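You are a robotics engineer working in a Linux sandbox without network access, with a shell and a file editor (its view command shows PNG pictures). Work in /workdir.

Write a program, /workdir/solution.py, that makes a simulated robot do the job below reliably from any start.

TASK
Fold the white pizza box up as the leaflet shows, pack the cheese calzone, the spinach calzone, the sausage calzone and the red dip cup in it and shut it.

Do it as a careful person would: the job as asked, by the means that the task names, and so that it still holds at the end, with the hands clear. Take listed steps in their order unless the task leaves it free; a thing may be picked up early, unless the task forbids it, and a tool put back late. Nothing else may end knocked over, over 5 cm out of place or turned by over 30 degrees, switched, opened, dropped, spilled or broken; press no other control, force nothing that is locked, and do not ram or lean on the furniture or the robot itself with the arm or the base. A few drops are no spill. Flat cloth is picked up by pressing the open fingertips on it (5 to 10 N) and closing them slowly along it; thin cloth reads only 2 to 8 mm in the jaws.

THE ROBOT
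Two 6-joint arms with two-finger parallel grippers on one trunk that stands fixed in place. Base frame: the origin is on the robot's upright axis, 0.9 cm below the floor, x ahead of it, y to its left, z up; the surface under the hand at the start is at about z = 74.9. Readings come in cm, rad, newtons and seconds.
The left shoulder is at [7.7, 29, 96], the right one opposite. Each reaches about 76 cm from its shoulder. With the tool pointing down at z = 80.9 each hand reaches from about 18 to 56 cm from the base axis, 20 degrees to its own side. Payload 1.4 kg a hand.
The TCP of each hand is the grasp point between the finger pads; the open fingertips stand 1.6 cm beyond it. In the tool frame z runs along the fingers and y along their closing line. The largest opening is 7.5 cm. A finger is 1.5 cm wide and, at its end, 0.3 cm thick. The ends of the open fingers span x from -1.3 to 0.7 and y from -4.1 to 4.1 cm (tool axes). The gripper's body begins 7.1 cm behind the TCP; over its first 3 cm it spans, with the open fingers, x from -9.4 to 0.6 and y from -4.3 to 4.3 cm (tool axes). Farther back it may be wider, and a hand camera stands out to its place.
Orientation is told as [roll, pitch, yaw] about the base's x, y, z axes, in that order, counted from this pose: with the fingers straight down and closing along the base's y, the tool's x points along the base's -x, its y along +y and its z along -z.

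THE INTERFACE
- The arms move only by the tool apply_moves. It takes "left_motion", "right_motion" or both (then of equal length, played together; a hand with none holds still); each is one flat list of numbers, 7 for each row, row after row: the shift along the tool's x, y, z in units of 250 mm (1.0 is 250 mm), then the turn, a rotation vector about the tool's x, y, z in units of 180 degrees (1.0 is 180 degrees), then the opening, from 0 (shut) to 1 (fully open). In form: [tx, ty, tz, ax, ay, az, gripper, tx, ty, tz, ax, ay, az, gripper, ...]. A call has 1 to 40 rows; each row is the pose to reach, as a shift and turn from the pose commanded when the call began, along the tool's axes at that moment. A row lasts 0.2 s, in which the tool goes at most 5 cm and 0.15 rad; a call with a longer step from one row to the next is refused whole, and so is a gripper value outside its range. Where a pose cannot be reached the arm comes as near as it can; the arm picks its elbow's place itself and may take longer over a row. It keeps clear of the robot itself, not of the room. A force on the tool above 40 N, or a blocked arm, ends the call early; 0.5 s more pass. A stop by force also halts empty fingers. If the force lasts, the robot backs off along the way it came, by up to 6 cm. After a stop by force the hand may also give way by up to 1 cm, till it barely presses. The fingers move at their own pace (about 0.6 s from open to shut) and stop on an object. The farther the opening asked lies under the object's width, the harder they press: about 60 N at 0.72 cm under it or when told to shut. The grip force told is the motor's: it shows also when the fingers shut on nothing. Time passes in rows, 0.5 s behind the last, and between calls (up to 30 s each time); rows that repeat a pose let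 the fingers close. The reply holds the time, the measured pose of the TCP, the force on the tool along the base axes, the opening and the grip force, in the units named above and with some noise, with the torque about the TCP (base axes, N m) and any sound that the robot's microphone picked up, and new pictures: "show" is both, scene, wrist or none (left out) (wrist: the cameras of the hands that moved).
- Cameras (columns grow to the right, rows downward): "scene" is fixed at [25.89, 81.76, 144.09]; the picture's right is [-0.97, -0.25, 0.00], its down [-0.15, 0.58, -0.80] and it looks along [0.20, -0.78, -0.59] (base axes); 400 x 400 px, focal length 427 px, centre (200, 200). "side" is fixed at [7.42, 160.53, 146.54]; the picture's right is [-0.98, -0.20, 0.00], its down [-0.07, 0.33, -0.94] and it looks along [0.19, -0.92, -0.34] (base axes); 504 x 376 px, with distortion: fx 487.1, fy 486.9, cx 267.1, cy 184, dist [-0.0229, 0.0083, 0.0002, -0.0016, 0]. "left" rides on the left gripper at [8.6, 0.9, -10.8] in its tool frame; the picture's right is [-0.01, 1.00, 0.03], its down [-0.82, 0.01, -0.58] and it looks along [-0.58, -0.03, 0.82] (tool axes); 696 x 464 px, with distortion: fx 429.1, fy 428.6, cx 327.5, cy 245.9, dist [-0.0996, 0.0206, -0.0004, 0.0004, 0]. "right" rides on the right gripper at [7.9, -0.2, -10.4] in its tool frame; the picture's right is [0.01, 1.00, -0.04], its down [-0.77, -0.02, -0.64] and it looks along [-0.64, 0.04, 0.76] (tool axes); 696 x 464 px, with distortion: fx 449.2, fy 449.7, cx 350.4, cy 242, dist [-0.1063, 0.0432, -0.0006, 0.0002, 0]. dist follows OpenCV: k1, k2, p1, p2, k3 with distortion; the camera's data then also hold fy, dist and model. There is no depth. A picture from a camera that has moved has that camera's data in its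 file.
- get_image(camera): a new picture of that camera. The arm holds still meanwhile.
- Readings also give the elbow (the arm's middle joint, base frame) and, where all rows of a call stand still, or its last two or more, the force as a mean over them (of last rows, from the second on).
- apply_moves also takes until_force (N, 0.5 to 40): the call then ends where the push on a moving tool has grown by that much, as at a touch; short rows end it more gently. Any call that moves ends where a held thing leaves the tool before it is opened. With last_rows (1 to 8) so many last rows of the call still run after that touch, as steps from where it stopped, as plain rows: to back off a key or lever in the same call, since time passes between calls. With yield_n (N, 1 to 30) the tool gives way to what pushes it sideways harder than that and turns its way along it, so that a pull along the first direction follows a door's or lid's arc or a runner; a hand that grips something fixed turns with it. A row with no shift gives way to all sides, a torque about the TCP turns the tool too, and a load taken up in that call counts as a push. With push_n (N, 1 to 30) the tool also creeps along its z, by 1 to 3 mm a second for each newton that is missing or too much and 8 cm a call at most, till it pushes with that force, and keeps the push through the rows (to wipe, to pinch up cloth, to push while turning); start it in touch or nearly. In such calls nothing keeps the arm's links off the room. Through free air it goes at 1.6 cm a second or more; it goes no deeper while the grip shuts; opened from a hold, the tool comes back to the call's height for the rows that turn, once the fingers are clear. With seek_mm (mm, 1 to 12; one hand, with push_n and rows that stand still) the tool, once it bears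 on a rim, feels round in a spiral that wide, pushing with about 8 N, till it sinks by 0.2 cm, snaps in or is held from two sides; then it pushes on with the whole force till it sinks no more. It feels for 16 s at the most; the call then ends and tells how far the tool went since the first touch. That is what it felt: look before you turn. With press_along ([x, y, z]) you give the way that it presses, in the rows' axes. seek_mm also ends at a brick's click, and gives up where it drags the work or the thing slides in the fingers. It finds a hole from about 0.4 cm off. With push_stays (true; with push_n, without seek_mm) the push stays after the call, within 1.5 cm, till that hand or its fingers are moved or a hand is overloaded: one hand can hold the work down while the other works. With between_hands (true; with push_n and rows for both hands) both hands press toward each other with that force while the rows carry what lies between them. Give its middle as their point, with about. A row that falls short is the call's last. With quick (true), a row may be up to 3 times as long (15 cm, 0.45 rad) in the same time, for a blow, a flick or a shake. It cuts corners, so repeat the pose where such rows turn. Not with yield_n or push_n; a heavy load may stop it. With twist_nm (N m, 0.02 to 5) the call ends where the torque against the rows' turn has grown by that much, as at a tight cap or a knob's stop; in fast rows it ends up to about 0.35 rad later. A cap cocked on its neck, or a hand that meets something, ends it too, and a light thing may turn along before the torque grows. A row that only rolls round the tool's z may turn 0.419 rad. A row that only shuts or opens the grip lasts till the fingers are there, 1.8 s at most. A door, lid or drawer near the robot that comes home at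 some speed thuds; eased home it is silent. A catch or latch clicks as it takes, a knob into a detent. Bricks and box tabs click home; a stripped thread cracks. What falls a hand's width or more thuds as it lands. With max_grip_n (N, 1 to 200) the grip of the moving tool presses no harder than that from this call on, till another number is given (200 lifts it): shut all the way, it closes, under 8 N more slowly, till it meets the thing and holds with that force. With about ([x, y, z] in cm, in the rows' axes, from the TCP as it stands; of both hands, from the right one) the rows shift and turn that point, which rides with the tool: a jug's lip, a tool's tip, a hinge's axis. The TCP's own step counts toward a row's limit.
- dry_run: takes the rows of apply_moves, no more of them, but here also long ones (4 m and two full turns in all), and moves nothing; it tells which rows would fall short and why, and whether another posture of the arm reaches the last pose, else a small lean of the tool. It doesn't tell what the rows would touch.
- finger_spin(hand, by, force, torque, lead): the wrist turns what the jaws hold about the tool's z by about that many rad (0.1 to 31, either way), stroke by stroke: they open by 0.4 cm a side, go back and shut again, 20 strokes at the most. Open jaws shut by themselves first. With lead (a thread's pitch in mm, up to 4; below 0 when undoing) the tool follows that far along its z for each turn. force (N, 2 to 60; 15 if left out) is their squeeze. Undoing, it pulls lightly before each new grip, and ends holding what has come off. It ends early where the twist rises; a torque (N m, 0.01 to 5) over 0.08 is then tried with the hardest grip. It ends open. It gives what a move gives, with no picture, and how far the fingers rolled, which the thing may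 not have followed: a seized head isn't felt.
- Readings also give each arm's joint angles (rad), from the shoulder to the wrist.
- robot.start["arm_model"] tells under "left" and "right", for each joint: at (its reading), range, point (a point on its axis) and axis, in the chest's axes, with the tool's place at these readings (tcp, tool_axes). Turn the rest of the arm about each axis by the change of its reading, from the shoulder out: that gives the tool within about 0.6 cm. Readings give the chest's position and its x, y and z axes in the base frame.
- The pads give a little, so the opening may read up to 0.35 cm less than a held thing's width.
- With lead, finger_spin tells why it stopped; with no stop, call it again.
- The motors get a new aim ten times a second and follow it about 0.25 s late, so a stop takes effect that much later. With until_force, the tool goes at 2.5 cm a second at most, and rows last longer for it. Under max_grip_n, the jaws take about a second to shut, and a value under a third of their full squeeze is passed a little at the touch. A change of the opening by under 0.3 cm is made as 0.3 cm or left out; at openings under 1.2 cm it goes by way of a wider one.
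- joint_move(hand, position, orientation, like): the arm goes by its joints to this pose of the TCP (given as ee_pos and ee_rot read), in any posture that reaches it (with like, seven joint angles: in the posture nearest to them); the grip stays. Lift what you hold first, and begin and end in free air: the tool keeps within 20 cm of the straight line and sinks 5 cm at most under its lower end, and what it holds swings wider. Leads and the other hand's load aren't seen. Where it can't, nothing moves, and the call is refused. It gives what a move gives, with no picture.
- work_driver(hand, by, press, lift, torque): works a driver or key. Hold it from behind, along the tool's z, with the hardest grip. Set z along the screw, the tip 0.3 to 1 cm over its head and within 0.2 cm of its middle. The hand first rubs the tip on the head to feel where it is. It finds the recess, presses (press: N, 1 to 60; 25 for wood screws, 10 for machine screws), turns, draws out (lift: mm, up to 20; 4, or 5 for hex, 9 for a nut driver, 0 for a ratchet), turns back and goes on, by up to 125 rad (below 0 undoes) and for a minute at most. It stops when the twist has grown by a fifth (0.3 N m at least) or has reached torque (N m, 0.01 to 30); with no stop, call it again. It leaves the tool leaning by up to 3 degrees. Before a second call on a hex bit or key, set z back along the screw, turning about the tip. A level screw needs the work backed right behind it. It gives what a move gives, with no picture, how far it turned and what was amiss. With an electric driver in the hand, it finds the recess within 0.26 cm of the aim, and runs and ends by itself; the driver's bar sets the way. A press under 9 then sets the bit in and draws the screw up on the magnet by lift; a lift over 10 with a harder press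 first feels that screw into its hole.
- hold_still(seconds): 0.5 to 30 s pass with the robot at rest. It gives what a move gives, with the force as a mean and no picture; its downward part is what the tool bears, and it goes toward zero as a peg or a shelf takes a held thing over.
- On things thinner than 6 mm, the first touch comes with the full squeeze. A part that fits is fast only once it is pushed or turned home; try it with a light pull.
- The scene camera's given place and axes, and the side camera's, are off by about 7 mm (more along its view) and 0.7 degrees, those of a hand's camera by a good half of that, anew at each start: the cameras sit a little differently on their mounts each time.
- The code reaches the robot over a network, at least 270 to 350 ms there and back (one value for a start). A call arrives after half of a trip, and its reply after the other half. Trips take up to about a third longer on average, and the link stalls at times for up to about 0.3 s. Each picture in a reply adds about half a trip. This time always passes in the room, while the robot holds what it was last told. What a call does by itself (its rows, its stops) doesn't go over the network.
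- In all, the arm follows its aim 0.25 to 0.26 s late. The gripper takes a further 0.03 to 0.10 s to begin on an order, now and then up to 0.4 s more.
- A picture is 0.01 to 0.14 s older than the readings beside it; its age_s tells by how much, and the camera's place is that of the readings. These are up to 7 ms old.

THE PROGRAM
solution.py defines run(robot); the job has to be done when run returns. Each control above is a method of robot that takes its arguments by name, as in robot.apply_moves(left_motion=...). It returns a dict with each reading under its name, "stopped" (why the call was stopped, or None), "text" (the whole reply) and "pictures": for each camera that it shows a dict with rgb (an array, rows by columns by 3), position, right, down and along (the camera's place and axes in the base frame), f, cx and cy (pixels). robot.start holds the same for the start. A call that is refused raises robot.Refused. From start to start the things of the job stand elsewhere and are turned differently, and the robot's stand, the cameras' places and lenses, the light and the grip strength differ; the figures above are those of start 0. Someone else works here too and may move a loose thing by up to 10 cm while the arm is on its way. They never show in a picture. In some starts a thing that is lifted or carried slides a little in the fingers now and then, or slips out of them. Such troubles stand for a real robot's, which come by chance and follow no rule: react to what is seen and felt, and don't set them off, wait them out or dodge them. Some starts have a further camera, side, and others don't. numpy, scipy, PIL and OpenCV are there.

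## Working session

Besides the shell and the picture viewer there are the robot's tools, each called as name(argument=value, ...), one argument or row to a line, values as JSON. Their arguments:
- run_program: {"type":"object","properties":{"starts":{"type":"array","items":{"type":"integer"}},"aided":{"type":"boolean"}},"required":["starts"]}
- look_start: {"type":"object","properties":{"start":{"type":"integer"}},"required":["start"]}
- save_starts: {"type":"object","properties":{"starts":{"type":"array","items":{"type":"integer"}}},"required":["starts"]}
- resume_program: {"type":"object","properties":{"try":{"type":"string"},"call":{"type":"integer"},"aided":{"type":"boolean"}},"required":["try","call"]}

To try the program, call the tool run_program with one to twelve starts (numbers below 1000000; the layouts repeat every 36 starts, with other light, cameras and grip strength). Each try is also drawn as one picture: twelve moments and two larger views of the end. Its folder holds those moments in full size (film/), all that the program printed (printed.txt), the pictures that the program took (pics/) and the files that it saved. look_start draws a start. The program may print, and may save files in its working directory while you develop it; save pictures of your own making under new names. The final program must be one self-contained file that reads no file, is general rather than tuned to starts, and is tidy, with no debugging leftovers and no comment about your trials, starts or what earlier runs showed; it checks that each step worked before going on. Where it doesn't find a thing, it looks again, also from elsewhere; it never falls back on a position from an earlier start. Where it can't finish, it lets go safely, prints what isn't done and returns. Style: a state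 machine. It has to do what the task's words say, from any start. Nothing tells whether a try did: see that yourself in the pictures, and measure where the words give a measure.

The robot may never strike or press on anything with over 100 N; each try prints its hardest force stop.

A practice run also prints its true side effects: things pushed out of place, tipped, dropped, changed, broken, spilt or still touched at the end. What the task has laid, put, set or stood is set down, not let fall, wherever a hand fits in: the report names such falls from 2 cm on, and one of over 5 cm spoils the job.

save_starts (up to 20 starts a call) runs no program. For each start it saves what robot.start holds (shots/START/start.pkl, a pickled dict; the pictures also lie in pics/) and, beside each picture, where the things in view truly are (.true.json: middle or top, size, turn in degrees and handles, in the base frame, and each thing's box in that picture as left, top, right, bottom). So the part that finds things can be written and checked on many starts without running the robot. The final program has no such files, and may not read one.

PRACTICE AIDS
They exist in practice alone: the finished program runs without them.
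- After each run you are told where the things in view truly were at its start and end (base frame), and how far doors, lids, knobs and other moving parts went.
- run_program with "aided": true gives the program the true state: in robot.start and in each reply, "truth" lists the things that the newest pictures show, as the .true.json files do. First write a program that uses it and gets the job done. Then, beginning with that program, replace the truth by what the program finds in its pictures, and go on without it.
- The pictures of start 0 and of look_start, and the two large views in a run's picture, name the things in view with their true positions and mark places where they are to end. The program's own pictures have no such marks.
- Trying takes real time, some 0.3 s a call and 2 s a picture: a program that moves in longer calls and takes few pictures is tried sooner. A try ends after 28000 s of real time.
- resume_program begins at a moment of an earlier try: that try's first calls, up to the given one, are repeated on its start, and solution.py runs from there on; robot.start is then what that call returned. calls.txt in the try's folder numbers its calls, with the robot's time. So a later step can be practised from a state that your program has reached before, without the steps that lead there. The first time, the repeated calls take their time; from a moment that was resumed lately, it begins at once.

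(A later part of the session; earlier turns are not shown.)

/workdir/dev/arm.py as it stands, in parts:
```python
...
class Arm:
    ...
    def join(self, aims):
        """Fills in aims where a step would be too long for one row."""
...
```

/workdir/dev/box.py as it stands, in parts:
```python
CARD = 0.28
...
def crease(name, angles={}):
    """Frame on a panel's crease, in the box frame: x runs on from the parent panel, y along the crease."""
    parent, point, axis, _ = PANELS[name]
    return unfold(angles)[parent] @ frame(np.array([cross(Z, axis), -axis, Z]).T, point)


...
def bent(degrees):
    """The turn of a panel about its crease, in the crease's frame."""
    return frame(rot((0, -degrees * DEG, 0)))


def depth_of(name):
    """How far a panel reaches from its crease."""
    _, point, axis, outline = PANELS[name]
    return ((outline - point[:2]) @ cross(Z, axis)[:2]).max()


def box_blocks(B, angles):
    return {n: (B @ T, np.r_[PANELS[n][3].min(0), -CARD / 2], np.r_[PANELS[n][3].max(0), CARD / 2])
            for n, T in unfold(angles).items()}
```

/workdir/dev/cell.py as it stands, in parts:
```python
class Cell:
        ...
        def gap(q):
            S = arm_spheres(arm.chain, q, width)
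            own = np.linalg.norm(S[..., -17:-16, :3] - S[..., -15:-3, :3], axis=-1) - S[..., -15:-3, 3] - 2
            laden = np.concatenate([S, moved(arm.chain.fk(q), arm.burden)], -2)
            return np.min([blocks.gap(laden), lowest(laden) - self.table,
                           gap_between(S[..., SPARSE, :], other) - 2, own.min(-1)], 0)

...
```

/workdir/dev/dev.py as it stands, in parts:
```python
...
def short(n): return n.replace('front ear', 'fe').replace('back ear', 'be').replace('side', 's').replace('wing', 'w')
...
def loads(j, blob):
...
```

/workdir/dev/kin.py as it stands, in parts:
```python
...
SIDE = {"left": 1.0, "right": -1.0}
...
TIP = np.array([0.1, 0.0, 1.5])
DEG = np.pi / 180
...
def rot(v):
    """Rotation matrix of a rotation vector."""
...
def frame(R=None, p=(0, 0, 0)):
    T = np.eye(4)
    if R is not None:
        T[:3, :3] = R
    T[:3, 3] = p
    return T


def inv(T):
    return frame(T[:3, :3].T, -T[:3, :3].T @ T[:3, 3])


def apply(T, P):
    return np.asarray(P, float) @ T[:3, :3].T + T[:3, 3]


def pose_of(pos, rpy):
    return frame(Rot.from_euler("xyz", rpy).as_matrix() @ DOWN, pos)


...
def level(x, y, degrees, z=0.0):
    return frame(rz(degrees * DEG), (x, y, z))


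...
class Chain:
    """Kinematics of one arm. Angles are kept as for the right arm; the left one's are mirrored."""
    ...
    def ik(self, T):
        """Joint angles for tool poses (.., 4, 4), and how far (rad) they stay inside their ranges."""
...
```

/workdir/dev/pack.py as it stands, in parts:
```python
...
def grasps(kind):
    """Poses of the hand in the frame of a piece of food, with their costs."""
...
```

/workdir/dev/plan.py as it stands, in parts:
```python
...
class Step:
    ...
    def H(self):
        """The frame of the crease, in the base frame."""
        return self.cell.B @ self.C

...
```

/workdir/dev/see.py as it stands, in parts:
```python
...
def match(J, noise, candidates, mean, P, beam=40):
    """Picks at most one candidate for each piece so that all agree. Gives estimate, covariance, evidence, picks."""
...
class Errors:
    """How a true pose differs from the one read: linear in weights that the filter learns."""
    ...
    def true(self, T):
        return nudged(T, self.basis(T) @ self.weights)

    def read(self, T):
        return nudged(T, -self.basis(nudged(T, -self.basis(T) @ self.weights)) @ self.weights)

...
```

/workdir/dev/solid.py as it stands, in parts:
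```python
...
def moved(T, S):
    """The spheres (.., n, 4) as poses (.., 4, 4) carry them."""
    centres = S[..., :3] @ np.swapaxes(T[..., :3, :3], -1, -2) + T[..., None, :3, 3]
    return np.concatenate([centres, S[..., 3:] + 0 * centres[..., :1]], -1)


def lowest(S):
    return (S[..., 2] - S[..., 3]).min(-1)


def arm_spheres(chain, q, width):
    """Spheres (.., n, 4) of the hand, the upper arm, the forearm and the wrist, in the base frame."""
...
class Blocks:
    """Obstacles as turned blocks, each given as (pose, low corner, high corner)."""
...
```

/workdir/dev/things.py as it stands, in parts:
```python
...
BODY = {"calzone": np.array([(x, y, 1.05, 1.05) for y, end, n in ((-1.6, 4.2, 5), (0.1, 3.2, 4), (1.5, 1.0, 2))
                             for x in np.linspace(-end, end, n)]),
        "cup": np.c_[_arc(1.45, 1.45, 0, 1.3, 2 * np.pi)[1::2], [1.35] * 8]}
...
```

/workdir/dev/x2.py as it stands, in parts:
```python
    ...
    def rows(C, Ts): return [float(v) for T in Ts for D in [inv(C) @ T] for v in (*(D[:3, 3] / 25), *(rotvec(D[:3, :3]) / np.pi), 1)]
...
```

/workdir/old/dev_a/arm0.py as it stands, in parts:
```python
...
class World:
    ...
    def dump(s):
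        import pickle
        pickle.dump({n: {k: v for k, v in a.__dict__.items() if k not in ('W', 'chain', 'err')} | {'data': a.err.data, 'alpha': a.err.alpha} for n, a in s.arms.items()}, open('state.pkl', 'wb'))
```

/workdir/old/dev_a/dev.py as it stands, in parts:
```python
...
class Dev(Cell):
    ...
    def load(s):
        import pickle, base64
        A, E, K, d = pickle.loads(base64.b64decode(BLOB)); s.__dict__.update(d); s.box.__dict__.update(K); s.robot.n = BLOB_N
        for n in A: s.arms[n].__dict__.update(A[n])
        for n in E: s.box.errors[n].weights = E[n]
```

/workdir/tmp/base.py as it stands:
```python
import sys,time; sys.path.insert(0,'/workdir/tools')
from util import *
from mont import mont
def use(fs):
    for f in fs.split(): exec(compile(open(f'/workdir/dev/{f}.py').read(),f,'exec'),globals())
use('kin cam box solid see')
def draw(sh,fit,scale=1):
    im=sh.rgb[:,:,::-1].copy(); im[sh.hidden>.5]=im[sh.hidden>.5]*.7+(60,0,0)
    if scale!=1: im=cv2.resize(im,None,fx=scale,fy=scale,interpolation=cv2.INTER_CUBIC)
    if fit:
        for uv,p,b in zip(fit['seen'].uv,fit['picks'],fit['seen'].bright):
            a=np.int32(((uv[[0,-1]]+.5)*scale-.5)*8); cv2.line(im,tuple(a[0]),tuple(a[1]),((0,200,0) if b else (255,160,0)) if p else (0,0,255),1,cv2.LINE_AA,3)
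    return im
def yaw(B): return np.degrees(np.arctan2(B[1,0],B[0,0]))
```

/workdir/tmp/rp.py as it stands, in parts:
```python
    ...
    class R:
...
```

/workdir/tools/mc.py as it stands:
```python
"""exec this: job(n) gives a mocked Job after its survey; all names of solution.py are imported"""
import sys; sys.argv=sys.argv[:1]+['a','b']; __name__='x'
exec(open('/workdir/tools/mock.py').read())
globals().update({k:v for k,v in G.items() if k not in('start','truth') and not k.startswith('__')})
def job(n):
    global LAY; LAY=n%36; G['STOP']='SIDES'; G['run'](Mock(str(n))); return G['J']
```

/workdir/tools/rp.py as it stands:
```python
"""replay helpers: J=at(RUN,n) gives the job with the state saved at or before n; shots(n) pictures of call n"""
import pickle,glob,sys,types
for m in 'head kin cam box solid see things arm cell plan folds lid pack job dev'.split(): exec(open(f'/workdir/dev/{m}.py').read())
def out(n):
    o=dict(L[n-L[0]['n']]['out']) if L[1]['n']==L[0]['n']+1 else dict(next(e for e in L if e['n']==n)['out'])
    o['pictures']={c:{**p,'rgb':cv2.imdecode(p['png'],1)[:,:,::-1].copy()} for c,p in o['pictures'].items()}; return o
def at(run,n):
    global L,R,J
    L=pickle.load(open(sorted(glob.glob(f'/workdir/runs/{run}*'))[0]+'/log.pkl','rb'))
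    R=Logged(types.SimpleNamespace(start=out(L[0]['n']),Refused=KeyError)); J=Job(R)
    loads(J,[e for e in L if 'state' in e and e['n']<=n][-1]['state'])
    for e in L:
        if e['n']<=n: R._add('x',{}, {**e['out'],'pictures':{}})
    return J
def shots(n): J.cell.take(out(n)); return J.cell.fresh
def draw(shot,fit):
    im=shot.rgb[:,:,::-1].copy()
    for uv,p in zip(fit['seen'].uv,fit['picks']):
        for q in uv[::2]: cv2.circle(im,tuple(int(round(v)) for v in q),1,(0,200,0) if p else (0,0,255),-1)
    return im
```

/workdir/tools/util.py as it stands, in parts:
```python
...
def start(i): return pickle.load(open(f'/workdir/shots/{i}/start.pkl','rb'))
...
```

```bash
cd /workdir && export OMP_NUM_THREADS=1; cat > tmp/a.py <<'E'
exec(open('/workdir/tools/rp.py').read())
J=at('088_start5',611); c=J.cell; arm=c.arms['right']
e=[e for e in L if e['n']==612][0]; p=[e for e in L if e['n']==611][0]['out']
T0=pose_of(p['right_ee_pos'],p['right_ee_rot']); rows=np.reshape(e['kw']['right_motion'],(-1,7))
print(R.b['centre'],R.b['yaw'],{short(k):round(v) for k,v in R.tru.items()}, c.B[:3,3].round(1))
B=level(*R.b['centre'][:2],R.b['yaw'],R.b['centre'][2]); bl=box_blocks(B,R.tru)
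held=grasps('calzone')[(180,0,-30,0,1.2)][0]; bur=moved(inv(held),BODY['calzone'])
for k,r in enumerate(rows):
    T=arm.err.true(T0@frame(rot(r[3:6]*np.pi),r[:3]*25))@arm.offset
    S=arm_spheres(arm.chain,arm.chain.ik(T)[0],4.6); U=moved(T,bur)
    g={n:Blocks([b]).gap(S) for n,b in bl.items()}; h={n:Blocks([b]).gap(U) for n,b in bl.items()}
    a=min(g,key=g.get); b=min(h,key=h.get)
    print(k+1,T[:3,3].round(1),a,round(float(g[a]),1),b,round(float(h[b]),1),round(float(lowest(U)-B[2,3]),1))
for e in L:
    if 598<=e['n']<=616:
        t={t['name']:t for t in e['out'].get('truth',[])}.get('white pizza box'); print(e['n'],e['tag'][:20],t and (t['centre'],t['yaw']),e['out'].get('heard'))
E
python3 tmp/a.py
```

```text
[43.2, 15.0, 75.0] 180.0 {'base': 0, 'front': 90, 'rim': 80, 'inner': 99, 'back': 0, 'lid': 0, 'flap': 82, 's+': 89, 'w+': 103, 'be+': 88, 'fe+': 90, 's-': 89, 'w-': 98, 'be-': 86, 'fe-': 90} [42.9 15.1 75.3]
1 [ 37.9 -43.3  78.9] flap 10.6 flap 17.2 1.8
2 [ 38.5 -42.3  77.9] flap 9.9 flap 16.4 0.7
3 [ 40.4 -40.6  77.8] flap 9.1 flap 14.7 0.4
4 [ 42.2 -38.7  77.6] flap 8.2 flap 13.0 0.1
5 [ 43.9 -36.6  77.4] flap 7.3 flap 11.1 -0.2
6 [ 45.4 -34.4  77.2] flap 6.4 flap 9.1 -0.4
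7 [ 46.8 -32.   77. ] flap 5.6 flap 6.9 -0.7
8 [ 47.9 -29.5  76.8] flap 3.4 flap 4.7 -0.9
9 [ 49.  -26.9  78. ] flap 1.5 flap 2.1 0.2
10 [ 49.9 -25.4  80.2] flap 0.7 flap 0.6 2.5
11 [ 50.7 -23.9  82.5] flap 1.5 flap 1.1 5.0
12 [ 50.6 -22.6  81.3] wing- 1.0 wing- -0.1 3.6
13 [ 50.5 -21.3  80. ] wing- 0.9 flap -0.9 2.2
14 [ 50.8 -18.4  79.9] wing- 0.0 wing- -0.8 2.1
15 [ 51.  -15.5  79.8] wing- -0.3 wing- -0.7 2.0
16 [ 50.9 -12.6  79.7] wing- -0.2 wing- -0.8 1.9
17 [50.6 -9.6 79.6] wing- -0.3 wing- -0.8 1.9
18 [50.1 -6.7 79.5] wing- -0.2 wing- -0.9 1.8
19 [49.3 -3.7 79.5] wing- 0.2 wing- -0.9 1.8
20 [48.4 -0.8 80.4] wing- 1.2 back ear- -1.2 2.8
21 [47.2  2.  80.3] back ear- 1.6 back ear- -0.9 2.8
22 [45.8  4.7 80.2] back ear- -0.2 back ear- -0.9 2.8
23 [44.8  8.  78.9] back ear- 1.0 base 1.6 1.8
24 [42.9 10.5 77.8] base 1.0 base 0.6 0.7
25 [40.  12.  77.4] base 0.5 base 0.1 0.3
26 [37.8 14.3 78.3] base 1.4 base 1.1 1.2
27 [35.5 16.5 80.2] side+ -0.4 side+ -0.5 3.2
28 [35.6 16.6 80.2] side+ -0.3 side+ -0.4 3.2
29 [35.8 16.9 81.6] side+ 0.1 side+ 0.1 4.6
30 [36.  17.2 82.9] side+ 1.2 side+ 1.2 6.0
31 [36.  17.2 82.9] side+ 1.2 side+ 1.2 6.0
598 settle<put<bring<car ([43.2, 15.0, 75.0], 180.0) None
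599 jaws<put<bring<carry ([43.2, 15.0, 75.0], 180.0) None
600 line<rise<put<bring< ([43.2, 15.0, 75.0], 180.0) None
601 go<carry<pack ([43.2, 15.0, 75.0], 180.0) None
602 line<pick<carry<pack ([43.2, 15.0, 75.0], 180.0) None
603 settle<pick<carry<pa ([43.2, 15.0, 75.0], 180.0) None
604 settle<pick<carry<pa ([43.2, 15.0, 75.0], 180.0) None
605 settle<pick<carry<pa ([43.2, 15.0, 75.0], 180.0) None
606 line<pick<carry<pack ([43.2, 15.0, 75.0], 180.0) None
607 line<touch_down<pick ([43.2, 15.0, 75.0], 180.0) None
608 bear<touch_down<pick ([43.2, 15.0, 75.0], 180.0) None
609 line<pick<carry<pack ([43.2, 15.0, 75.0], 180.0) None
610 pick<carry<pack ([43.2, 15.0, 75.0], 180.0) None
611 line<pick<carry<pack ([43.2, 15.0, 75.0], 180.0) None
612 go<bring<carry<pack ([32.6, 24.5, 75.0], -166.0) None
613 bear<release<release ([32.6, 24.5, 75.0], -166.0) None
614 jaws<release<release ([32.6, 24.5, 75.0], -166.0) None
615 bear<release<release ([32.6, 24.5, 75.0], -166.0) None
616 jaws<release<release ([32.6, 24.5, 75.0], -166.0) None
```

```bash
cd /workdir && cat tools/qs.py; cat tools/ed.py; ./ln 088 'Sweep (w|s)' 150 | sed -e 's/ | .*//' -e 's/^\[[0-9]*\] //' -e 's/Sweep //' | head -70
```

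```text
"""exec this: quasi-static arm + one creased panel, for trying sweep controllers"""
exec(open('/workdir/tools/mc.py').read())
import math
G['Arm'].aims=_a
J=job(0); cell=J.cell; cell.confirm_box=lambda:None; cell.food=[]; cell.inland=lambda P:20+0*np.asarray(P)[...,0]
class Phys(Mock):
    def setup(s,h,q,H,depth,th,rng):
        s.h,s.depth,s.th,s.th0,s.peak=h,depth,th,th,th; s.q[h]=q.copy(); s.T[h]=s.cmd[h]=s.ch[h].fk(q); s.w[h]=7.5
        s.Hi=shift(rng.normal(0.2,.3),0,rng.normal(0.2,.35))@inv(H); s.k=.41*rng.uniform(.6,1.3); s.mu=rng.uniform(.45,.85); s.fr=rng.uniform(.7,1.3,6); s.ft=np.zeros(2); s.tt=np.zeros(2); s.flex=np.zeros(3); s.log=[]; s.fmax=0; s.give=rng.uniform(.02,.07)
    def apply_moves(s,show='none',**kw):
        h=s.h; ch=s.ch[h]; R=np.array(kw[h+'_motion']).reshape(-1,7); K=Arm.STIFF*100; qa=ch.ik(s.cmd[h])[0]; q=s.q[h]; dt=.002
        for r in list(R)+[R[-1]]*3:
            D=frame(rot(r[3:6]*np.pi),r[:3]*25); qb=ch.ik(s.cmd[h]@D)[0]
            for part in range(2):
                T=s.Hi@ch.fk(q); Jf=ch.jacobian(q); dead=s.fr*(Arm.DEAD+.00055*np.abs(Jf[2])); sg=np.sign(T[0,1])
                c=corner(T[:3,:3],sg*3.9)-(0,0,.1); p0=apply(T,c); Jw=s.Hi[:3,:3]@Jf[3:]; Jp=s.Hi[:3,:3]@Jf[:3]+np.cross(Jw.T,T[:3,:3]@c).T
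                n=sg*T[:3,1]; ux,uz=unit(np.array([-n[2],n[0]])); q0=q.copy(); Ju=np.cross(Jw.T,(ux,0,uz)).T; Ji=Jp+np.cross(Jw.T,-7.8*n).T; zi=p0[2]-7.8*n[2]
                for i in range(50):
                    qc=qa+(qb-qa)*(part*50+i+1)/100+Arm.SAG; p=p0+Jp@(q-q0)+s.flex; x,z=p[0],p[2]
                    a=math.radians(s.th); ex,ez=math.cos(a),math.sin(a); L=s.depth-.14
                    t=(L*ex-x)*ux+(L*ez-z)*uz; d1=-(L*ex-x)*uz+(L*ez-z)*ux
                    rr=x*ex+z*ez; d2=x*ez-z*ex
                    if t>0 and ex*uz-ez*ux>0 and d1<(d2 if rr>.15 else x): d,nx,nz,rr=d1,uz,-ux,L
                    elif rr<.15: d,nx,nz,t,rr=x,1,0,0,0
                    elif rr<L: d,nx,nz,t=d2,ez,-ex,0
                    else: nx,nz=x-L*ex,z-L*ez; d=math.hypot(nx,nz); nx/=d; nz/=d; t=0; rr=L
                    N=max(0,60*(.29-d)) if d>-.3 else 0
                    m=math.hypot(*s.ft)
                    if m>s.mu*N: s.ft*=s.mu*N/m
                    f=np.array([N*nx-s.ft[0]*nz,s.ft[1],N*nz+s.ft[0]*nx]); Jc=Jp+t*Ju
                    Nt=max(0,-60*z); m=math.hypot(*s.tt)
                    if m>.6*Nt: s.tt*=.6*Nt/m
                    e=qc-q+(f@Jc+np.array([s.tt[0],s.tt[1],Nt])@Jp+max(0,60*(.29-zi-Ji[2]@(q-q0)))*Ji[2])/K
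                    dq=(e-np.clip(e,-dead,dead))*dt/.15; q=q+dq
                    dth=(-(rr*ex*f[2]-rr*ez*f[0])-s.k*(s.th-s.th0))*dt*8; dth=min(dth,172-s.th); s.th+=dth; s.th0=max(s.th0,.6*(s.th-20)); s.peak=max(s.peak,s.th)
                    df=(s.give*(f+(s.tt[0],s.tt[1],Nt))-s.flex)*.02; s.flex+=df; vp=Jp@dq+df; v=Jc@dq+df; w=math.radians(dth)*rr
                    s.ft-=40*np.array([-(v[0]+w*ez)*nz+(v[2]-w*ex)*nx,v[1]]); s.tt-=40*vp[:2]; s.fmax=max(s.fmax,N)
            qa=qb
        s.q[h]=q; s.cmd[h]=s.cmd[h]@D; s.T[h]=ch.fk(q); s.log.append(f'{s.th:.0f} x{x:.1f} z{z:.1f} r{math.hypot(x,z):.1f} N{N:.0f} t{s.ft[0]:.0f},{s.ft[1]:.0f}')
        return s.reply()
PH=Phys('0'); cell.robot=PH; G['R'].notes=[]
CASES_=[('wing+','right',(-40,1,0,-3,-5),(43,14.5,177)),('wing+','right',(-40,1,0,-10,-10),(43,14.5,177)),('wing+','left',(30,-1,0,-10,-10),(42.4,12,178)),('wing+','left',(30,-1,0,-20,-20),(47.3,18,177)),
        ('wing+','right',(-30,1,0,-20,-20),(43,14.5,177)),
        ('wing-','right',(40,-1,0,-3,-5),(39.5,14.5,170)),('wing-','right',(20,1,-3,-10,-10),(38.3,9.4,174)),('flap','right',(0,-1,0,-20,-20),(42,15,177)),('flap','right',(20,-1,0,-20,-20),(43,15,177)),
        ('side+','left',(20,1,0,-20,-20),(43,10,177)),('side+','left',(20,1,-6,-10,-10),(41,8,177)),('side-','left',(-40,1,0,-10,-10),(40,12,177)),('side-','left',(-20,-1,0,-3,-5),(39,15,177)),('side-','right',(40,-1,-6,-10,-10),(43,0,177))]
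CASES_=[(a,b,(*k[:3],min(k[3],-4)),d) for a,b,k,d in CASES_]; TOPS={'wing':180,'flap':160,'side':164}
def trial(case,start,seed,cls=None,show=False):
    name,h,key,st=case; rng=np.random.default_rng(seed); cell.box.B=level(*st,cell.B[2,3]); cell.ang.update(dict.fromkeys(PANELS,0.0)); cell.ang[name]=start+rng.normal(0,1.5)
    s=object.__new__(cls or G['Sweep']); Step.__init__(s,cell,name); s.top,s.start,s.depth,s.middle=TOPS[name.rstrip('+-')],cell.ang[name],depth_of(name),middle(name)
    P=[above(s.pose(key,start,1.2)[0],6),above(s.pose(key,80,3.5)[0],6)]; arm=cell.arms[h]; q=arm.chain.ik(arm.reading(cell.B@P[0]))[0]
    T=cell.B@s.pose(key,90)[0]; PH.setup(h,q,arm.reading(T)@inv(T)@s.H,s.depth,start,rng); arm.update(PH.reply()); arm.restart(); arm.trim*=0; arm.grip=1; s.approach=lambda *a:None
    try: s.work(arm,key,Plan(0,Choice(0,arm,key,P,0,0),None))
    except Fault as e: PH.log.append(str(e))
    if show: print(*PH.log,sep='\n')
    return PH.peak,len(PH.log),PH.fmax
def table(n=8,cls=None,cases=None,starts=(18,68)):
    global _c; _c=cls; cases=cases or CASES_
    jobs=[(c,a,i) for c in cases for a in starts for i in range(n)]
    r,w=os.pipe()
    if os.fork()==0: os.write(w,pickle.dumps([trial(*j,cls) for j in jobs[1::2]])); os._exit(0)
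    res=[None]*len(jobs); res[::2]=[trial(*j,cls) for j in jobs[::2]]; os.wait(); res[1::2]=pickle.loads(os.read(r,1<<16)); res=np.array(res).reshape(len(cases),len(starts),n,3)
    for c,x in zip(cases,res): print(c[0],c[1][0],*c[2],'|',' | '.join(' '.join(f'{v:.0f}' for v in sorted(y[:,0])) for y in x),f'| calls {x[...,1].mean():.0f} F{x[...,2].max():.0f}')
    ok=res[...,0]>np.array([min(TOPS[c[0].rstrip('+-')]-12,160) for c in cases])[:,None,None]; print('ok',ok.mean((0,2)))
def sub(f,a,b):
    f='/workdir/dev/'+f+'.py'; s=open(f).read(); assert s.count(a)==1,(f,a,s.count(a)); open(f,'w').write(s.replace(a,b))
def cut(f,a,b,new):
    f='/workdir/dev/'+f+'.py'; s=open(f).read(); assert s.count(a)==1,(f,a,s.count(a)); i=s.index(a); j=s.index(b,i) if b else len(s); open(f,'w').write(s[:i]+new+s[j:])
== 088_start1
33 s+ l(0,1,3,-10) r(-6,8,30,90,225) v0.66 sw80/9 m0.4,0 sw159/11 ^158 s+=90(92) be+=-33(-36)
91 s- l(-30,1,0,-4) r(0,8,30,45,135) v0.42 sw81/5 m0.5,0.2 sw161/10 ^136 s-=81(81) be-=-1(0)
326 w- r(20,1,-3,-10) l(6,26,15,315,45) v0.60 sw81/9 m0.2,-0.2 sw176/15 ^172 w-=104(104)
376 w+ r(-20,-1,3,-20) l(0,22,30,315,180) v0.47 sw85/8 m0.8,0.1 sw183/8 ^89 w+=46(49)
410 w+ r(-30,1,0,-20) l(0,18,15,315,180) v0.44 sw85/7 m0.4,-0 sw189/6 ^87 w+=48(49)
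441 w+ r(-20,-1,0,-10) l(0,18,15,270,135) v0.44 sw80/14 m0.7,0 sw191/9 ^86 w+=48(49)
483 w+ r(-10,-1,6,-20) l(0,26,30,270,135) v0.39 sw92/8 m-0.3,0.1 sw176/17 ^172 w+=104(106)
== 088_start10
33 s+ l(-10,1,-6,-20) r(-6,-4,42,90,225) v0.71 sw81/5 m0.9,0.3 sw159/13 ^152 s+=89(89) be+=-32(-33)
92 s- r(40,-1,-6,-4) l(6,0,15,270,225) v0.34 sw82/6 m1.3,1.3 sw171/2 ^74 s-=39(39) be-=0(-2)
117 s- r(40,-1,-3,-10) l(6,0,42,270,180) v0.46 sw80/4 m-0.1,0.2 sw175/9 ^83 s-=48(47) be-=0(-1)
149 s- r(40,-1,0,-10) l(6,-4,42,270,180) v0.40 sw80/3 m-0.2,0.1 sw179/7 ^84 s-=48(47) be-=0(-1)
188 s- l(-20,-1,0,-10) r(0,8,42,90,315) v0.37 sw82/10 m0.7,0.8 sw171/9 ^136 s-=78(77) be-=-1(-6)
431 w- r(20,1,-3,-10) l(6,26,30,315,90) v0.56 sw81/8 m0.2,-0 sw187/11 ^87 w-=50(52)
466 w- r(10,1,-6,-10) l(6,30,30,315,90) v0.50 sw82/14 m-0,-0.2 sw176/19 ^172 w-=104(105)
540 w+ r(-40,1,0,-4) l(0,22,42,315,180) v0.37 sw92/8 m1.3,1.1 sw187/3 ^92 w+=47(47)
568 w+ r(-20,-1,6,-10) l(0,26,30,270,135) v0.46 sw85/11 m-0.2,-0.1 sw177/17 ^172 w+=104(105)
== 088_start13
34 s+ r(-30,1,0,-10) l(-6,-4,42,270,135) v0.64 sw82/5 m0.6,0.2 sw165/15 ^160 s+=92(93) be+=-36(-36)
93 s- l(-40,1,-3,-10) r(6,8,30,90,135) v0.51 sw83/6 m1.3,1.3 sw171/2 ^78 s-=41(41) be-=0(0)
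118 s- l(-20,-1,0,-4) r(0,8,42,45,135) v0.41 sw81/2 m0.3,0.8 sw175/2 ^83 s-=46(45) be-=0(0)
140 s- l(-40,1,3,-4) r(6,0,42,90,180) v0.39 sw80/2 m0.2,0 sw169/14 ^139 s-=82(82) be-=-1(0)
393 w- r(40,-1,0,-10) l(6,22,15,315,45) v0.58 sw80/7 m1.3,1.3 sw187/2 ^82 w-=44(43)
419 w- r(30,-1,3,-4) l(6,22,30,0,90) v0.54 sw81/3 m0.3,0.1 sw180/13 ^172 w-=103(105)
451 w+ r(-40,1,0,-10) l(0,18,15,315,180) v0.36 sw82/6 m1.3,0.7 sw187/4 ^80 w+=44(43)
477 w+ l(20,-1,-3,-20) r(0,34,30,135,90) v0.43 sw82/9 m0.2,0.1 sw190/6 ^78 w+=44(44)
509 w+ r(-30,1,0,-20) l(0,18,15,315,180) v0.39 sw93/7 m0.6,0.2 sw191/5 ^74 w+=44(43)
536 w+ r(-20,-1,6,-20) l(0,26,30,315,180) v0.38 sw85/6 m0.5,0.2 sw186/7 ^76 w+=44(43)
567 w+ r(-20,-1,3,-10) l(0,22,30,315,180) v0.40 sw81/8 m0.6,0.1 sw191/9 ^83 w+=48(47)
602 w+ l(10,-1,-6,-10) r(0,34,42,90,225) v0.29 sw84/9 m-0.1,-0 sw181/11 ^172 w+=102(102)
== 088_start16
32 s- l(-40,1,0,-10) r(6,4,30,90,135) v0.62 sw80/6 m0.4,0.1 sw159/12 ^136 s-=81(80) be-=-1(0)
97 s+ l(20,1,0,-4) r(0,8,42,90,225) v0.45 sw82/5 m-0.1,0.4 sw159/12 ^157 s+=91(91) be+=-34(-32)
386 w- r(30,-1,-3,-10) l(0,22,30,315,45) v0.44 sw82/7 m0.6,0.3 sw181/8 ^84 w-=49(47)
427 w- r(20,-1,-6,-10) l(6,30,30,315,90) v0.57 sw77/17 m0.1,0.2 sw179/16 ^172 w-=104(104)
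499 w+ l(20,-1,0,-20) r(0,34,30,135,90) v0.44 sw82/7 m0.3,-0.1 sw175/7 ^172 w+=98(100)
== 088_start2
29 s+ l(20,1,3,-20) r(-6,8,42,90,270) v0.61 sw80/7 m-0.2,0.3 sw164/12 ^160 s+=92(92) be+=-36(-36)
100 s- l(-40,1,0,-10) r(0,8,15,90,135) v0.48 sw80/7 m0.5,0.1 sw159/10 ^138 s-=81(80) be-=-1(0)
348 w+ r(-20,-1,0,-20) l(-6,22,30,315,180) v0.48 sw93/1 m0,0 sw177/3 ^17 w+=17(16)
368 w+ l(40,-1,3,-10) r(-6,34,30,90,90) v0.40 sw85/6 m0,0 sw180/7 ^172 w+=102(103)
421 w- r(40,-1,0,-10) l(0,22,42,315,180) v0.39 sw81/7 m1.3,1.3 sw186/2 ^83 w-=44(44)
448 w- r(30,-1,-3,-4) l(0,22,30,315,225) v0.33 sw80/3 m0.6,0 sw179/10 ^109 w-=62(62)
478 w- r(40,-1,0,-10) l(0,22,30,270,180) v0.28 sw81/13 m-0.1,0.1 sw179/26 ^172 w-=104(104)
== 088_start21
29 s+ l(0,1,-3,-20) r(-6,0,42,90,225) v0.68 sw84/7 m-0.2,0.3 sw162/12 ^160 s+=92(96) be+=-36(-40)
88 s- l(-40,1,-3,-4) r(6,8,30,90,135) v0.40 sw80/7 m1.3,1.3 sw171/2 ^79 s-=43(44) be-=0(0)
114 s- l(-30,1,0,-4) r(0,8,30,45,135) v0.36 sw83/2 m0.1,-0 sw167/12 ^135 s-=80(79) be-=-1(0)
405 w- r(40,-1,0,-10) l(6,22,15,315,45) v0.58 sw81/7 m1.3,1.2 sw185/2 ^82 w-=46(44)
432 w- r(30,-1,3,-4) l(6,22,30,0,90) v0.54 sw81/3 m0.2,-0.1 sw175/17 ^172 w-=104(103)
481 w+ r(-10,-1,6,-20) l(0,26,30,270,135) v0.50 sw86/8 m0.4,-0.1 sw176/8 ^172 w+=102(104)
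== 088_start27
35 s- r(0,-1,-3,-20) l(6,8,15,45,315) v0.75 sw81/7 m0.2,0.3 sw160/12 ^160 s-=93(93) be-=-37(-39)
113 s+ r(40,-1,0,-10) l(0,8,30,135,45) v0.48 sw81/7 m0.3,0.3 sw160/11 ^137 s+=81(82) be+=-1(0)
336 w+ l(-20,-1,0,-10) r(-6,22,15,270,135) v0.68 sw80/7 m0.3,-0.1 sw176/15 ^172 w+=103(105)
399 w- r(-10,1,6,-10) l(0,34,42,90,315) v0.30 sw85/5 m-0.2,0 sw187/5 ^85 w-=48(47)
426 w- l(30,-1,0,-20) r(0,18,15,225,0) v0.46 sw93/7 m1.3,-0.1 sw182/4 ^77 w-=48(48)
452 w- r(-20,1,3,-20) l(0,34,42,90,315) v0.42 sw85/6 m-0.3,0 sw185/13 ^172 w-=103(103)
== 088_start31
33 s+ l(30,-1,0,-10) r(-6,4,42,90,225) v0.64 sw83/5 m0.4,0.1 sw162/12 ^160 s+=92(92) be+=-37(-37)
107 s- r(40,-1,-6,-4) l(0,0,30,315,225) v0.31 sw81/4 m0,0.2 sw159/10 ^139 s-=82(81) be-=-1(0)
377 w- r(20,-1,0,-10) l(6,26,30,315,90) v0.44 sw81/9 m0.2,-0 sw175/7 ^172 w-=97(97)
436 w+ r(-40,1,0,-4) l(0,22,42,315,180) v0.37 sw93/8 m1.3,0.8 sw187/3 ^97 w+=49(50)
465 w+ l(20,-1,-3,-20) r(0,34,42,90,225) v0.43 sw92/5 m-0.6,-0 sw180/8 ^172 w+=98(101)
== 088_start5
47 s- l(-30,1,0,-10) r(0,8,42,90,315) v0.48 sw81/7 m0.3,0.2 sw159/12 ^135 s-=80(79) be-=-1(0)
91 s- r(40,-1,-3,-20) l(6,0,30,270,270) v0.60 m0,0.1 sw171/15 ^139 s-=83(81) be-=-1(0)
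154 s+ l(20,1,-3,-10) r(-6,4,30,90,270) v0.54 sw82/8 m0,0.1 sw153/16 ^153 s+=91(92) be+=-28(-29)
394 w- r(40,-1,3,-20) l(0,18,42,315,90) v0.45 sw83/8 m-0,-0 sw176/8 ^172 w-=98(98)
```

```bash
cd /workdir && export OMP_NUM_THREADS=1; cat > tools/sd.py <<'E'
"""python3 tools/sd.py RUN: per sweep, edge-contact miss, box slide, helper displacement, tip path"""
import pickle,glob,sys,re,zlib
for m in 'head kin cam box solid see things arm cell plan folds'.split(): exec(open(f'/workdir/dev/{m}.py').read())
TRUE=eval(open('/workdir/dev/dev.py').read().split('TRUE = ')[1].split('}')[0]+'}'); INV={v:'white pizza box '+k for k,v in TRUE.items()}
ch={h:Chain(h,pickle.load(open('/workdir/shots/18/start.pkl','rb'))['arm_model'][h]) for h in SIDE}; er={h:Errors(ch[h]) for h in SIDE}
def sweeps(run):
  for d in sorted(glob.glob(f'/workdir/runs/{run}*')):
    L=pickle.load(open(d+'/log.pkl','rb'))
    for line in open(d+'/notes.txt'):
        m=re.match(r'\[(\d+)\] (\d+) Sweep (\S+) (\w)\((.*?)\) \w\((.*?)\).*\^(\d+)',line)
        if not m: continue
        name={'s':'side','w':'wing','f':'flap'}[m[3][0]]+m[3][1:2]*(m[3]!='flap'); h={'l':'left','r':'right'}[m[4]]; g='left' if h=='right' else 'right'; key=eval(m[5])
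        A,E,K=pickle.loads(zlib.decompress(L[int(m[2])]['state']))[:3]; H=K['B']@crease(name); rows=[]; b0=None
        for n in SIDE: er[n].weights=E[n]
        for e in L[int(m[2]):int(m[1])]:
            o=e['out']; T={t['name']:t for t in o.get('truth',[])}
            if not re.search('stand_up|feel|swing|line<work|touch|seat|meet',e['tag']) or h+'_motion' not in e['kw'] or 'white pizza box' not in T: continue
            t=T['white pizza box']; b=level(*t['centre'][:2],t['yaw'],t['centre'][2]); b0=b if b0 is None else b0
            P={n:inv(H)@er[n].true(pose_of(o[n+'_ee_pos'],o[n+'_ee_rot']))@A[n]['offset'] for n in SIDE if n+'_ee_pos' in o}
            sp=np.array([0.6 if P[h][2,0]<0 else -0.6,3.75*np.sign(P[h][0,1]),1.55]); p=apply(P[h],sp)
            rows.append(dict(n=e['n'],tag=e['tag'],p=p,b=apply(inv(b0@crease(name))@b@crease(name),(0,p[1],0))[0],hx=apply(P[g],TIP)[0] if g in P else np.nan,a=T[INV[name]]['now'] if INV[name] in T else np.nan,F=H[:3,:3].T@o[h+'_contact_force']))
        yield dict(run=d.split('start')[-1],name=name,h=h,key=key,help=eval(m[6]),peak=int(m[7]),rows=rows,line=line)
E
cat > tmp/a.py <<'E'
exec(open('/workdir/tools/sd.py').read())
X_=[]
for s in sweeps('088'):
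    r=s['rows']; k=[i for i,x in enumerate(r) if x['tag'].startswith('line<stand_up')]; f=[i for i,x in enumerate(r) if 'feel' in x['tag']]
    if not k or not f or not r[0]['a']<30: continue
    c=r[k[-1]]; e=r[f[-1]]; d=depth_of(s['name']); roll=s['key'][3]
    edge=apply(bent(r[0]['a']),(d,0,-CARD/2)); exp=edge[0]+np.tan(roll*DEG)*(edge[2]-c['p'][2])
    m=e['p'][0]+6*.045-CARD/2
    if e['a']>70 and e['p'][2]<.5: X_.append((c['p'][0]-exp,m-(e['hx']-c['hx']),c['a']-r[0]['a'],e['a'],c['p'][2],e['p'][2]))
X_=np.array(X_); print(len(X_),X_.mean(0).round(2),X_.std(0).round(2)); d=X_[:,1]-X_[:,0]; print(np.sort(d).round(1)); print(np.sort(X_[:,0]).round(1))
E
python3 tmp/a.py
```

```text
22 [-6.000e-02  4.400e-01  1.000e-01  7.647e+01 -0.000e+00 -1.700e-01] [0.3  0.42 0.57 4.35 0.29 0.19]
[0.2 0.2 0.2 0.2 0.3 0.3 0.3 0.3 0.3 0.4 0.4 0.5 0.5 0.6 0.6 0.6 0.8 0.8
 0.8 0.9 0.9 1. ]
[-0.4 -0.4 -0.4 -0.4 -0.4 -0.3 -0.3 -0.2 -0.2 -0.1 -0.1 -0.1 -0.1 -0.
  0.   0.   0.1  0.1  0.2  0.3  0.5  0.8]
```

```bash
cd /workdir && export OMP_NUM_THREADS=1; cat > tmp/a.py <<'E'
exec(open('/workdir/tools/sd.py').read())
S=list(sweeps('088')); pickle.dump(S,open('/workdir/tmp/sw88.pkl','wb'))
X_=[]
for s in S:
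    r=s['rows']; k=[i for i,x in enumerate(r) if x['tag'].startswith('line<stand_up')]; u=[i for i,x in enumerate(r) if 'swing<stand' in x['tag']]
    if not k or not u or not r[0]['a']<30: continue
    c=r[k[-1]]; d=depth_of(s['name']); roll=s['key'][3]
    def miss(c):
        edge=apply(bent(c['a']),(d,0,-CARD/2))
        return c['p'][0]-(edge[0]+np.tan(min(-roll,90-c['a'])*-DEG)*(edge[2]-c['p'][2]))
    e=r[u[-1]]
    if e['a']>65: X_.append((miss(c),miss(e)-(e['hx']-c['hx'])-miss(c),miss(e)-(e['b']-c['b'])-miss(c),roll))
X_=np.array(X_); print(len(X_),X_.mean(0).round(2),X_.std(0).round(2)); print(np.sort(X_[:,1]).round(1))
for s in S:
    if 'wing' in s['name'] and s['run'] in('1','13'):
        r=s['rows']; w=[x for x in r if 'swing<work' in x['tag']]; print(s['run'],s['h'][0],s['key'],s['peak'],' '.join(f"{x['a']:.0f}:{x['p'][0]-x['b']:.1f},{x['p'][2]:.1f}" for x in w[:13]))
E
python3 tmp/a.py
```

```text
60 [ -0.12  -0.22  -0.16 -12.3 ] [0.36 0.24 0.23 6.08]
[-1.6 -0.8 -0.6 -0.6 -0.5 -0.4 -0.4 -0.4 -0.4 -0.3 -0.3 -0.3 -0.3 -0.3
 -0.3 -0.3 -0.2 -0.2 -0.2 -0.2 -0.2 -0.2 -0.2 -0.2 -0.2 -0.2 -0.2 -0.2
 -0.2 -0.2 -0.2 -0.2 -0.1 -0.1 -0.1 -0.1 -0.1 -0.1 -0.1 -0.1 -0.1 -0.1
 -0.1 -0.1 -0.1 -0.1 -0.1 -0.1 -0.1 -0.1 -0.1 -0.1 -0.1 -0.1 -0.  -0.
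 -0.   0.   0.1  0.1]
1 r (20, 1, -3, -10) 172 83:0.1,1.7 86:-0.0,1.7 88:-0.1,1.7 95:-0.5,1.7 108:-1.1,1.5 142:-2.0,0.8 172:-2.3,-0.1 172:-2.0,-0.1 172:-1.9,-0.1 172:-2.0,-0.2 172:-2.0,-0.2 172:-2.0,-0.3 172:-2.1,-0.3
1 r (-20, -1, 3, -20) 89 72:0.6,2.6 78:0.1,2.3 78:0.0,2.0 78:-0.1,1.8 78:-0.2,1.6 78:-0.4,1.4 73:0.1,0.8 69:-0.2,-0.2
1 r (-30, 1, 0, -20) 87 70:0.7,2.6 85:-0.2,2.6 87:-0.5,1.9 73:-0.1,1.0 72:-0.2,0.5 70:-0.3,-0.4
1 r (-20, -1, 0, -10) 86 79:0.7,2.5 82:0.5,2.3 82:0.4,2.0 83:0.3,1.7 83:0.2,1.5 83:0.2,1.2 82:0.2,0.8 82:0.1,-0.1 80:0.5,-0.5
1 r (-10, -1, 6, -20) 172 70:1.2,2.7 80:0.6,2.9 91:-0.0,2.9 107:-0.9,2.7 131:-1.9,2.1 154:-2.6,1.1 172:-2.7,0.3 172:-2.6,0.2 172:-2.6,0.2 172:-2.5,0.1 172:-2.2,-0.2 172:-2.0,-0.3 172:-2.0,-0.4
13 r (40, -1, 0, -10) 82 44:-2.0,2.4 44:-4.6,-0.1
13 r (30, -1, 3, -4) 172 86:0.2,2.8 88:-0.0,2.5 90:-0.2,2.3 92:-0.3,2.1 97:-0.5,1.9 124:-1.4,1.6 172:-2.5,-0.1 172:-1.8,-0.1 172:-1.8,-0.1 172:-1.8,-0.1 172:-1.8,-0.1 172:-1.9,-0.3 172:-1.9,-0.5
13 r (-40, 1, 0, -10) 80 78:0.5,3.5 80:0.1,2.3 78:0.1,1.0 72:0.8,-0.1
13 l (20, -1, -3, -20) 78 70:1.0,2.4 77:0.6,2.5 78:0.4,2.0 76:0.3,1.6 72:0.4,0.9 69:0.2,-0.1
13 r (-30, 1, 0, -20) 74 68:1.0,3.0 74:0.3,2.4 71:0.1,1.4 69:-0.0,0.3 68:0.6,-0.6
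13 r (-20, -1, 6, -20) 76 69:1.3,3.1 76:0.8,2.9 75:0.6,2.3 73:0.6,1.9 72:0.5,1.6 72:0.4,1.1 68:0.3,0.1
13 r (-20, -1, 3, -10) 83 80:0.6,2.8 81:0.4,2.4 83:0.2,2.2 83:0.2,1.9 83:0.1,1.6 83:0.0,1.4 82:-0.1,1.0 78:-0.2,-0.1 78:0.6,-0.6
13 l (10, -1, -6, -10) 172 81:-0.1,2.2 85:-0.3,2.2 93:-0.6,2.2 97:-0.8,1.8 111:-1.2,1.6 128:-1.7,1.3 165:-2.3,0.3 172:-1.9,-0.1 172:-1.7,-0.2 172:-1.7,-0.2 172:-1.6,-0.4
```

```bash
cd /workdir && export OMP_NUM_THREADS=1; python3 tools/lg.py 088_start1 52 70 side+ "back ear+" "front ear+" | cut -c1-150; python3 tools/sw.py 088_start1 104 122 side- | cut -c1-100
```

```text
52 l line<nudge 6.6,3.6,0.3 F 9,-1,5 w7.51 g0 box -0.2,-0.2 -0  77 0 0 
53 l line<work 8.0,3.8,4.1 F -2,0,-4 w7.51 g0 box -0.2,-0.2 -0  69 0 0 
54 l through<swing 6.8,3.5,4.3 F 10,-1,0 w7.51 g0 box -0.2,-0.2 -0  82 0 0 
55 l through<swing 6.5,3.6,4.3 F 10,-1,2 w7.51 g0 box -0.2,-0.2 -0  85 0 0 
56 l through<swing 6.1,3.6,4.3 F 10,-2,3 w7.51 g0 box -0.2,-0.2 -0  91 0 0 
57 l through<swing 5.6,3.6,4.2 F 11,-2,4 w7.51 g0 box -0.2,-0.2 -0  99 0 0 
58 l through<swing 4.6,3.6,4.0 F 9,-2,4 w7.51 g0 box -0.2,-0.2 -0  115 0 0 
59 l through<swing 3.7,3.6,3.4 F 8,-2,6 w7.51 g0 box -0.2,-0.2 -0  134 -0 -0 
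60 l through<swing 3.5,3.7,3.0 F 10,-1,12 w7.51 g0 box -0.2,-0.2 -0  139 -8 -8 
61 l through<swing 3.4,3.7,2.8 F 10,-3,15 w7.51 g0 box -0.2,-0.2 -0  143 -16 -16 
62 l through<swing 3.3,3.7,2.7 F 9,-3,17 w7.51 g0 box -0.2,-0.2 -0  145 -23 -23 
63 l through<swing 3.1,3.7,2.5 F 8,-3,18 w7.51 g0 box -0.2,-0.2 -0  148 -31 -31 
64 l through<swing 2.9,3.7,2.0 F 5,-2,15 w7.51 g0 box -0.2,-0.2 -0  158 -65 -65 
65 l line<work 10.4,3.9,10.3 F -3,-0,-1 w7.51 g0 box -0.2,-0.2 -0  90 -33 -33 
66 r line<rise -6.1,8.0,6.6 F -0,1,-3 w0.0 g38 box -0.2,-0.2 -0  90 -33 -33 
67 r go<park -2.8,57.7,21.8 F -4,0,0 w7.49 g0 box -0.2,-0.2 -0  90 -33 -33 
68 l go<view 11.6,-0.7,23.8 F 1,-1,-3 w0.0 g36 box -0.2,-0.2 -0  90 -33 -33 
69 l go<view 20.8,-3.0,19.4 F -1,1,2 w0.0 g36 box -0.2,-0.2 -0  90 -33 -33 
70 l go<view 20.5,-3.3,19.5 F -1,1,1 w0.0 g36 box -0.2,-0.2 -0  90 -33 -33 
104 swing<stand 0.9,3.6 r-2 F 10,-3 b0.2  82
105 swing<stand 0.7,3.6 r-2 F 9,-2 b0.2  84
106 feel_<work 1.2,-0.5 r-2 F 3,8 b0.2  74
107 nudge<feel_ 0.5,-0.3 r-1 F 11,3 b0.2  80
108 work<sides 1.9,3.2 r-3 F 2,-3 b0.2  72
109 swing<work 0.2,3.4 r-3 F 10,-1 b0.2  87
110 swing<work -0.0,3.4 r-2 F 11,2 b0.2  90
111 swing<work -0.5,3.4 r-2 F 9,3 b0.2  97
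112 swing<work -1.5,3.0 r-3 F 8,3 b0.2  113
113 swing<work -2.5,2.3 r-4 F 8,4 b0.2  135
114 swing<work -2.0,1.4 r-2 F 3,11 b0.2  136
115 swing<work -1.9,1.2 r-2 F 3,12 b0.2  136
116 swing<work -1.8,1.1 r-2 F 2,14 b0.2  136
117 swing<work -1.9,0.8 r-1 F 4,14 b0.2  136
118 swing<work -1.7,0.6 r-1 F 4,15 b0.2  136
119 work<sides 4.8,9.2 r-3 F -9,-1 b0.2  81
```

```bash
cd /workdir && export OMP_NUM_THREADS=1; ./ln 088_start1 'Move|Sweep s' 150 | sed -e 's/ | .*//' -e 's/ [lr](.*v0\.[0-9]*//' -e 's/sw.*\^/^/' -e 's/be.=.*//' | paste -sd' ' | fold -w 3000; grep -n Move runs/088_start1/notes.txt | head -1
```

```text
== 088_start1 [70] 33 Sweep s+ ^158 s+=90(92)  [78] 70 Move s+ l(0,-1,0,1)  v1.00 ^90 s+=87(88)  [123] 91 Sweep s- ^136 s-=81(81)  [183] 175 Move s- ^87 s-=81(81)  [191] 183 Move s+ l(0,-1,0,1)  v1.00 ^87 s+=87(87)  [239] 232 Move s+ l(0,-1,0,1)  v1.00 ^86 s+=86(87)  [247] 239 Move s+ l(0,-1,0,1)  v1.00 ^86 s+=86(87)  [254] 247 Move s- ^86 s-=81(81)  [376] 367 Move s+ l(0,-1,0,1)  v1.00 ^89 s+=89(89)  [674] 665 Move s+ ^89 s+=89(89)  == 088_start10 [68] 33 Sweep s+ ^152 s+=89(89)  [92] 83 Move s+ ^89 s+=86(87)  [117] 92 Sweep s- ^74 s-=39(39)  [149] 117 Sweep s- ^83 s-=48(47)  [177] 149 Sweep s- ^84 s-=48(47)  [188] 177 Move s+ l(20,1,-3,0.5)  v-0.04 ^86 s+=86(87)  [224] 188 Sweep s- ^136 s-=78(77)  [265] 257 Move s+ ^87 s+=87(87)  [296] 287 Move s+ l(0,-1,0,1)  v1.00 ^86 s+=86(87)  [325] 317 Move s+ l(0,-1,0,1)  v1.00 ^87 s+=87(87)  [333] 325 Move s- ^87 s-=78(77)  [363] 356 Move s- l(0,-1,0,1)  v1.00 ^86 s-=78(77)  [431] 422 Move s- ^89 s-=89(89)  [525] 516 Move s+ l(0,-1,0,1)  v1.00 ^89 s+=89(89)  == 088_start13 [70] 34 Sweep s+ ^160 s+=92(93)  [79] 70 Move s+ l(0,-1,0,1)  v1.00 ^92 s+=87(87)  [118] 93 Sweep s- ^78 s-=41(41)  [140] 118 Sweep s- ^83 s-=46(45)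  [174] 140 Sweep s- ^139 s-=82(82)  [239] 232 Move s+ l(0,-1,0,1)  v1.00 ^92 s+=86(86)  [266] 258 Move s+ l(0,-1,0,1)  v1.00 ^87 s+=87(86)  [297] 288 Move s+ l(0,-1,0,1)  v1.00 ^87 s+=86(86)  [325] 318 Move s- ^87 s-=83(83)  == 088_start16 [67] 32 Sweep s- ^136 s-=81(80)  [75] 67 Move s- ^87 s-=81(79)  [97] 89 Move s- l(10,1,0,0.5)  v-0.24 ^87 s-=81(80)  [132] 97 Sweep s+ ^157 s+=91(91)  [194] 185 Move s+ l(0,-1,0,1)  v1.00 ^87 s+=87(88)  [223] 215 Move s+ ^86 s+=86(87)  [231] 223 Move s+ ^87 s+=87(87)  [239] 231 Move s- l(0,1,0,1)  v1.00 ^87 s-=81(81)  [265] 258 Move s- l(0,1,0,1)  v1.00 ^87 s-=81(82)  [332] 325 Move s- l(0,1,0,1)  v1.00 ^86 s-=81(84)  [427] 418 Move s- ^89 s-=89(89)  [485] 476 Move s+ l(0,-1,0,1)  v1.00 ^89 s+=89(89) 
5:[78] 70 Move s+ l(0,-1,0,1)  v1.00 ^90 s+=87(88) be+=-33(-33) | 40.5 8.8 176 e0.2,-0.1,-0
```

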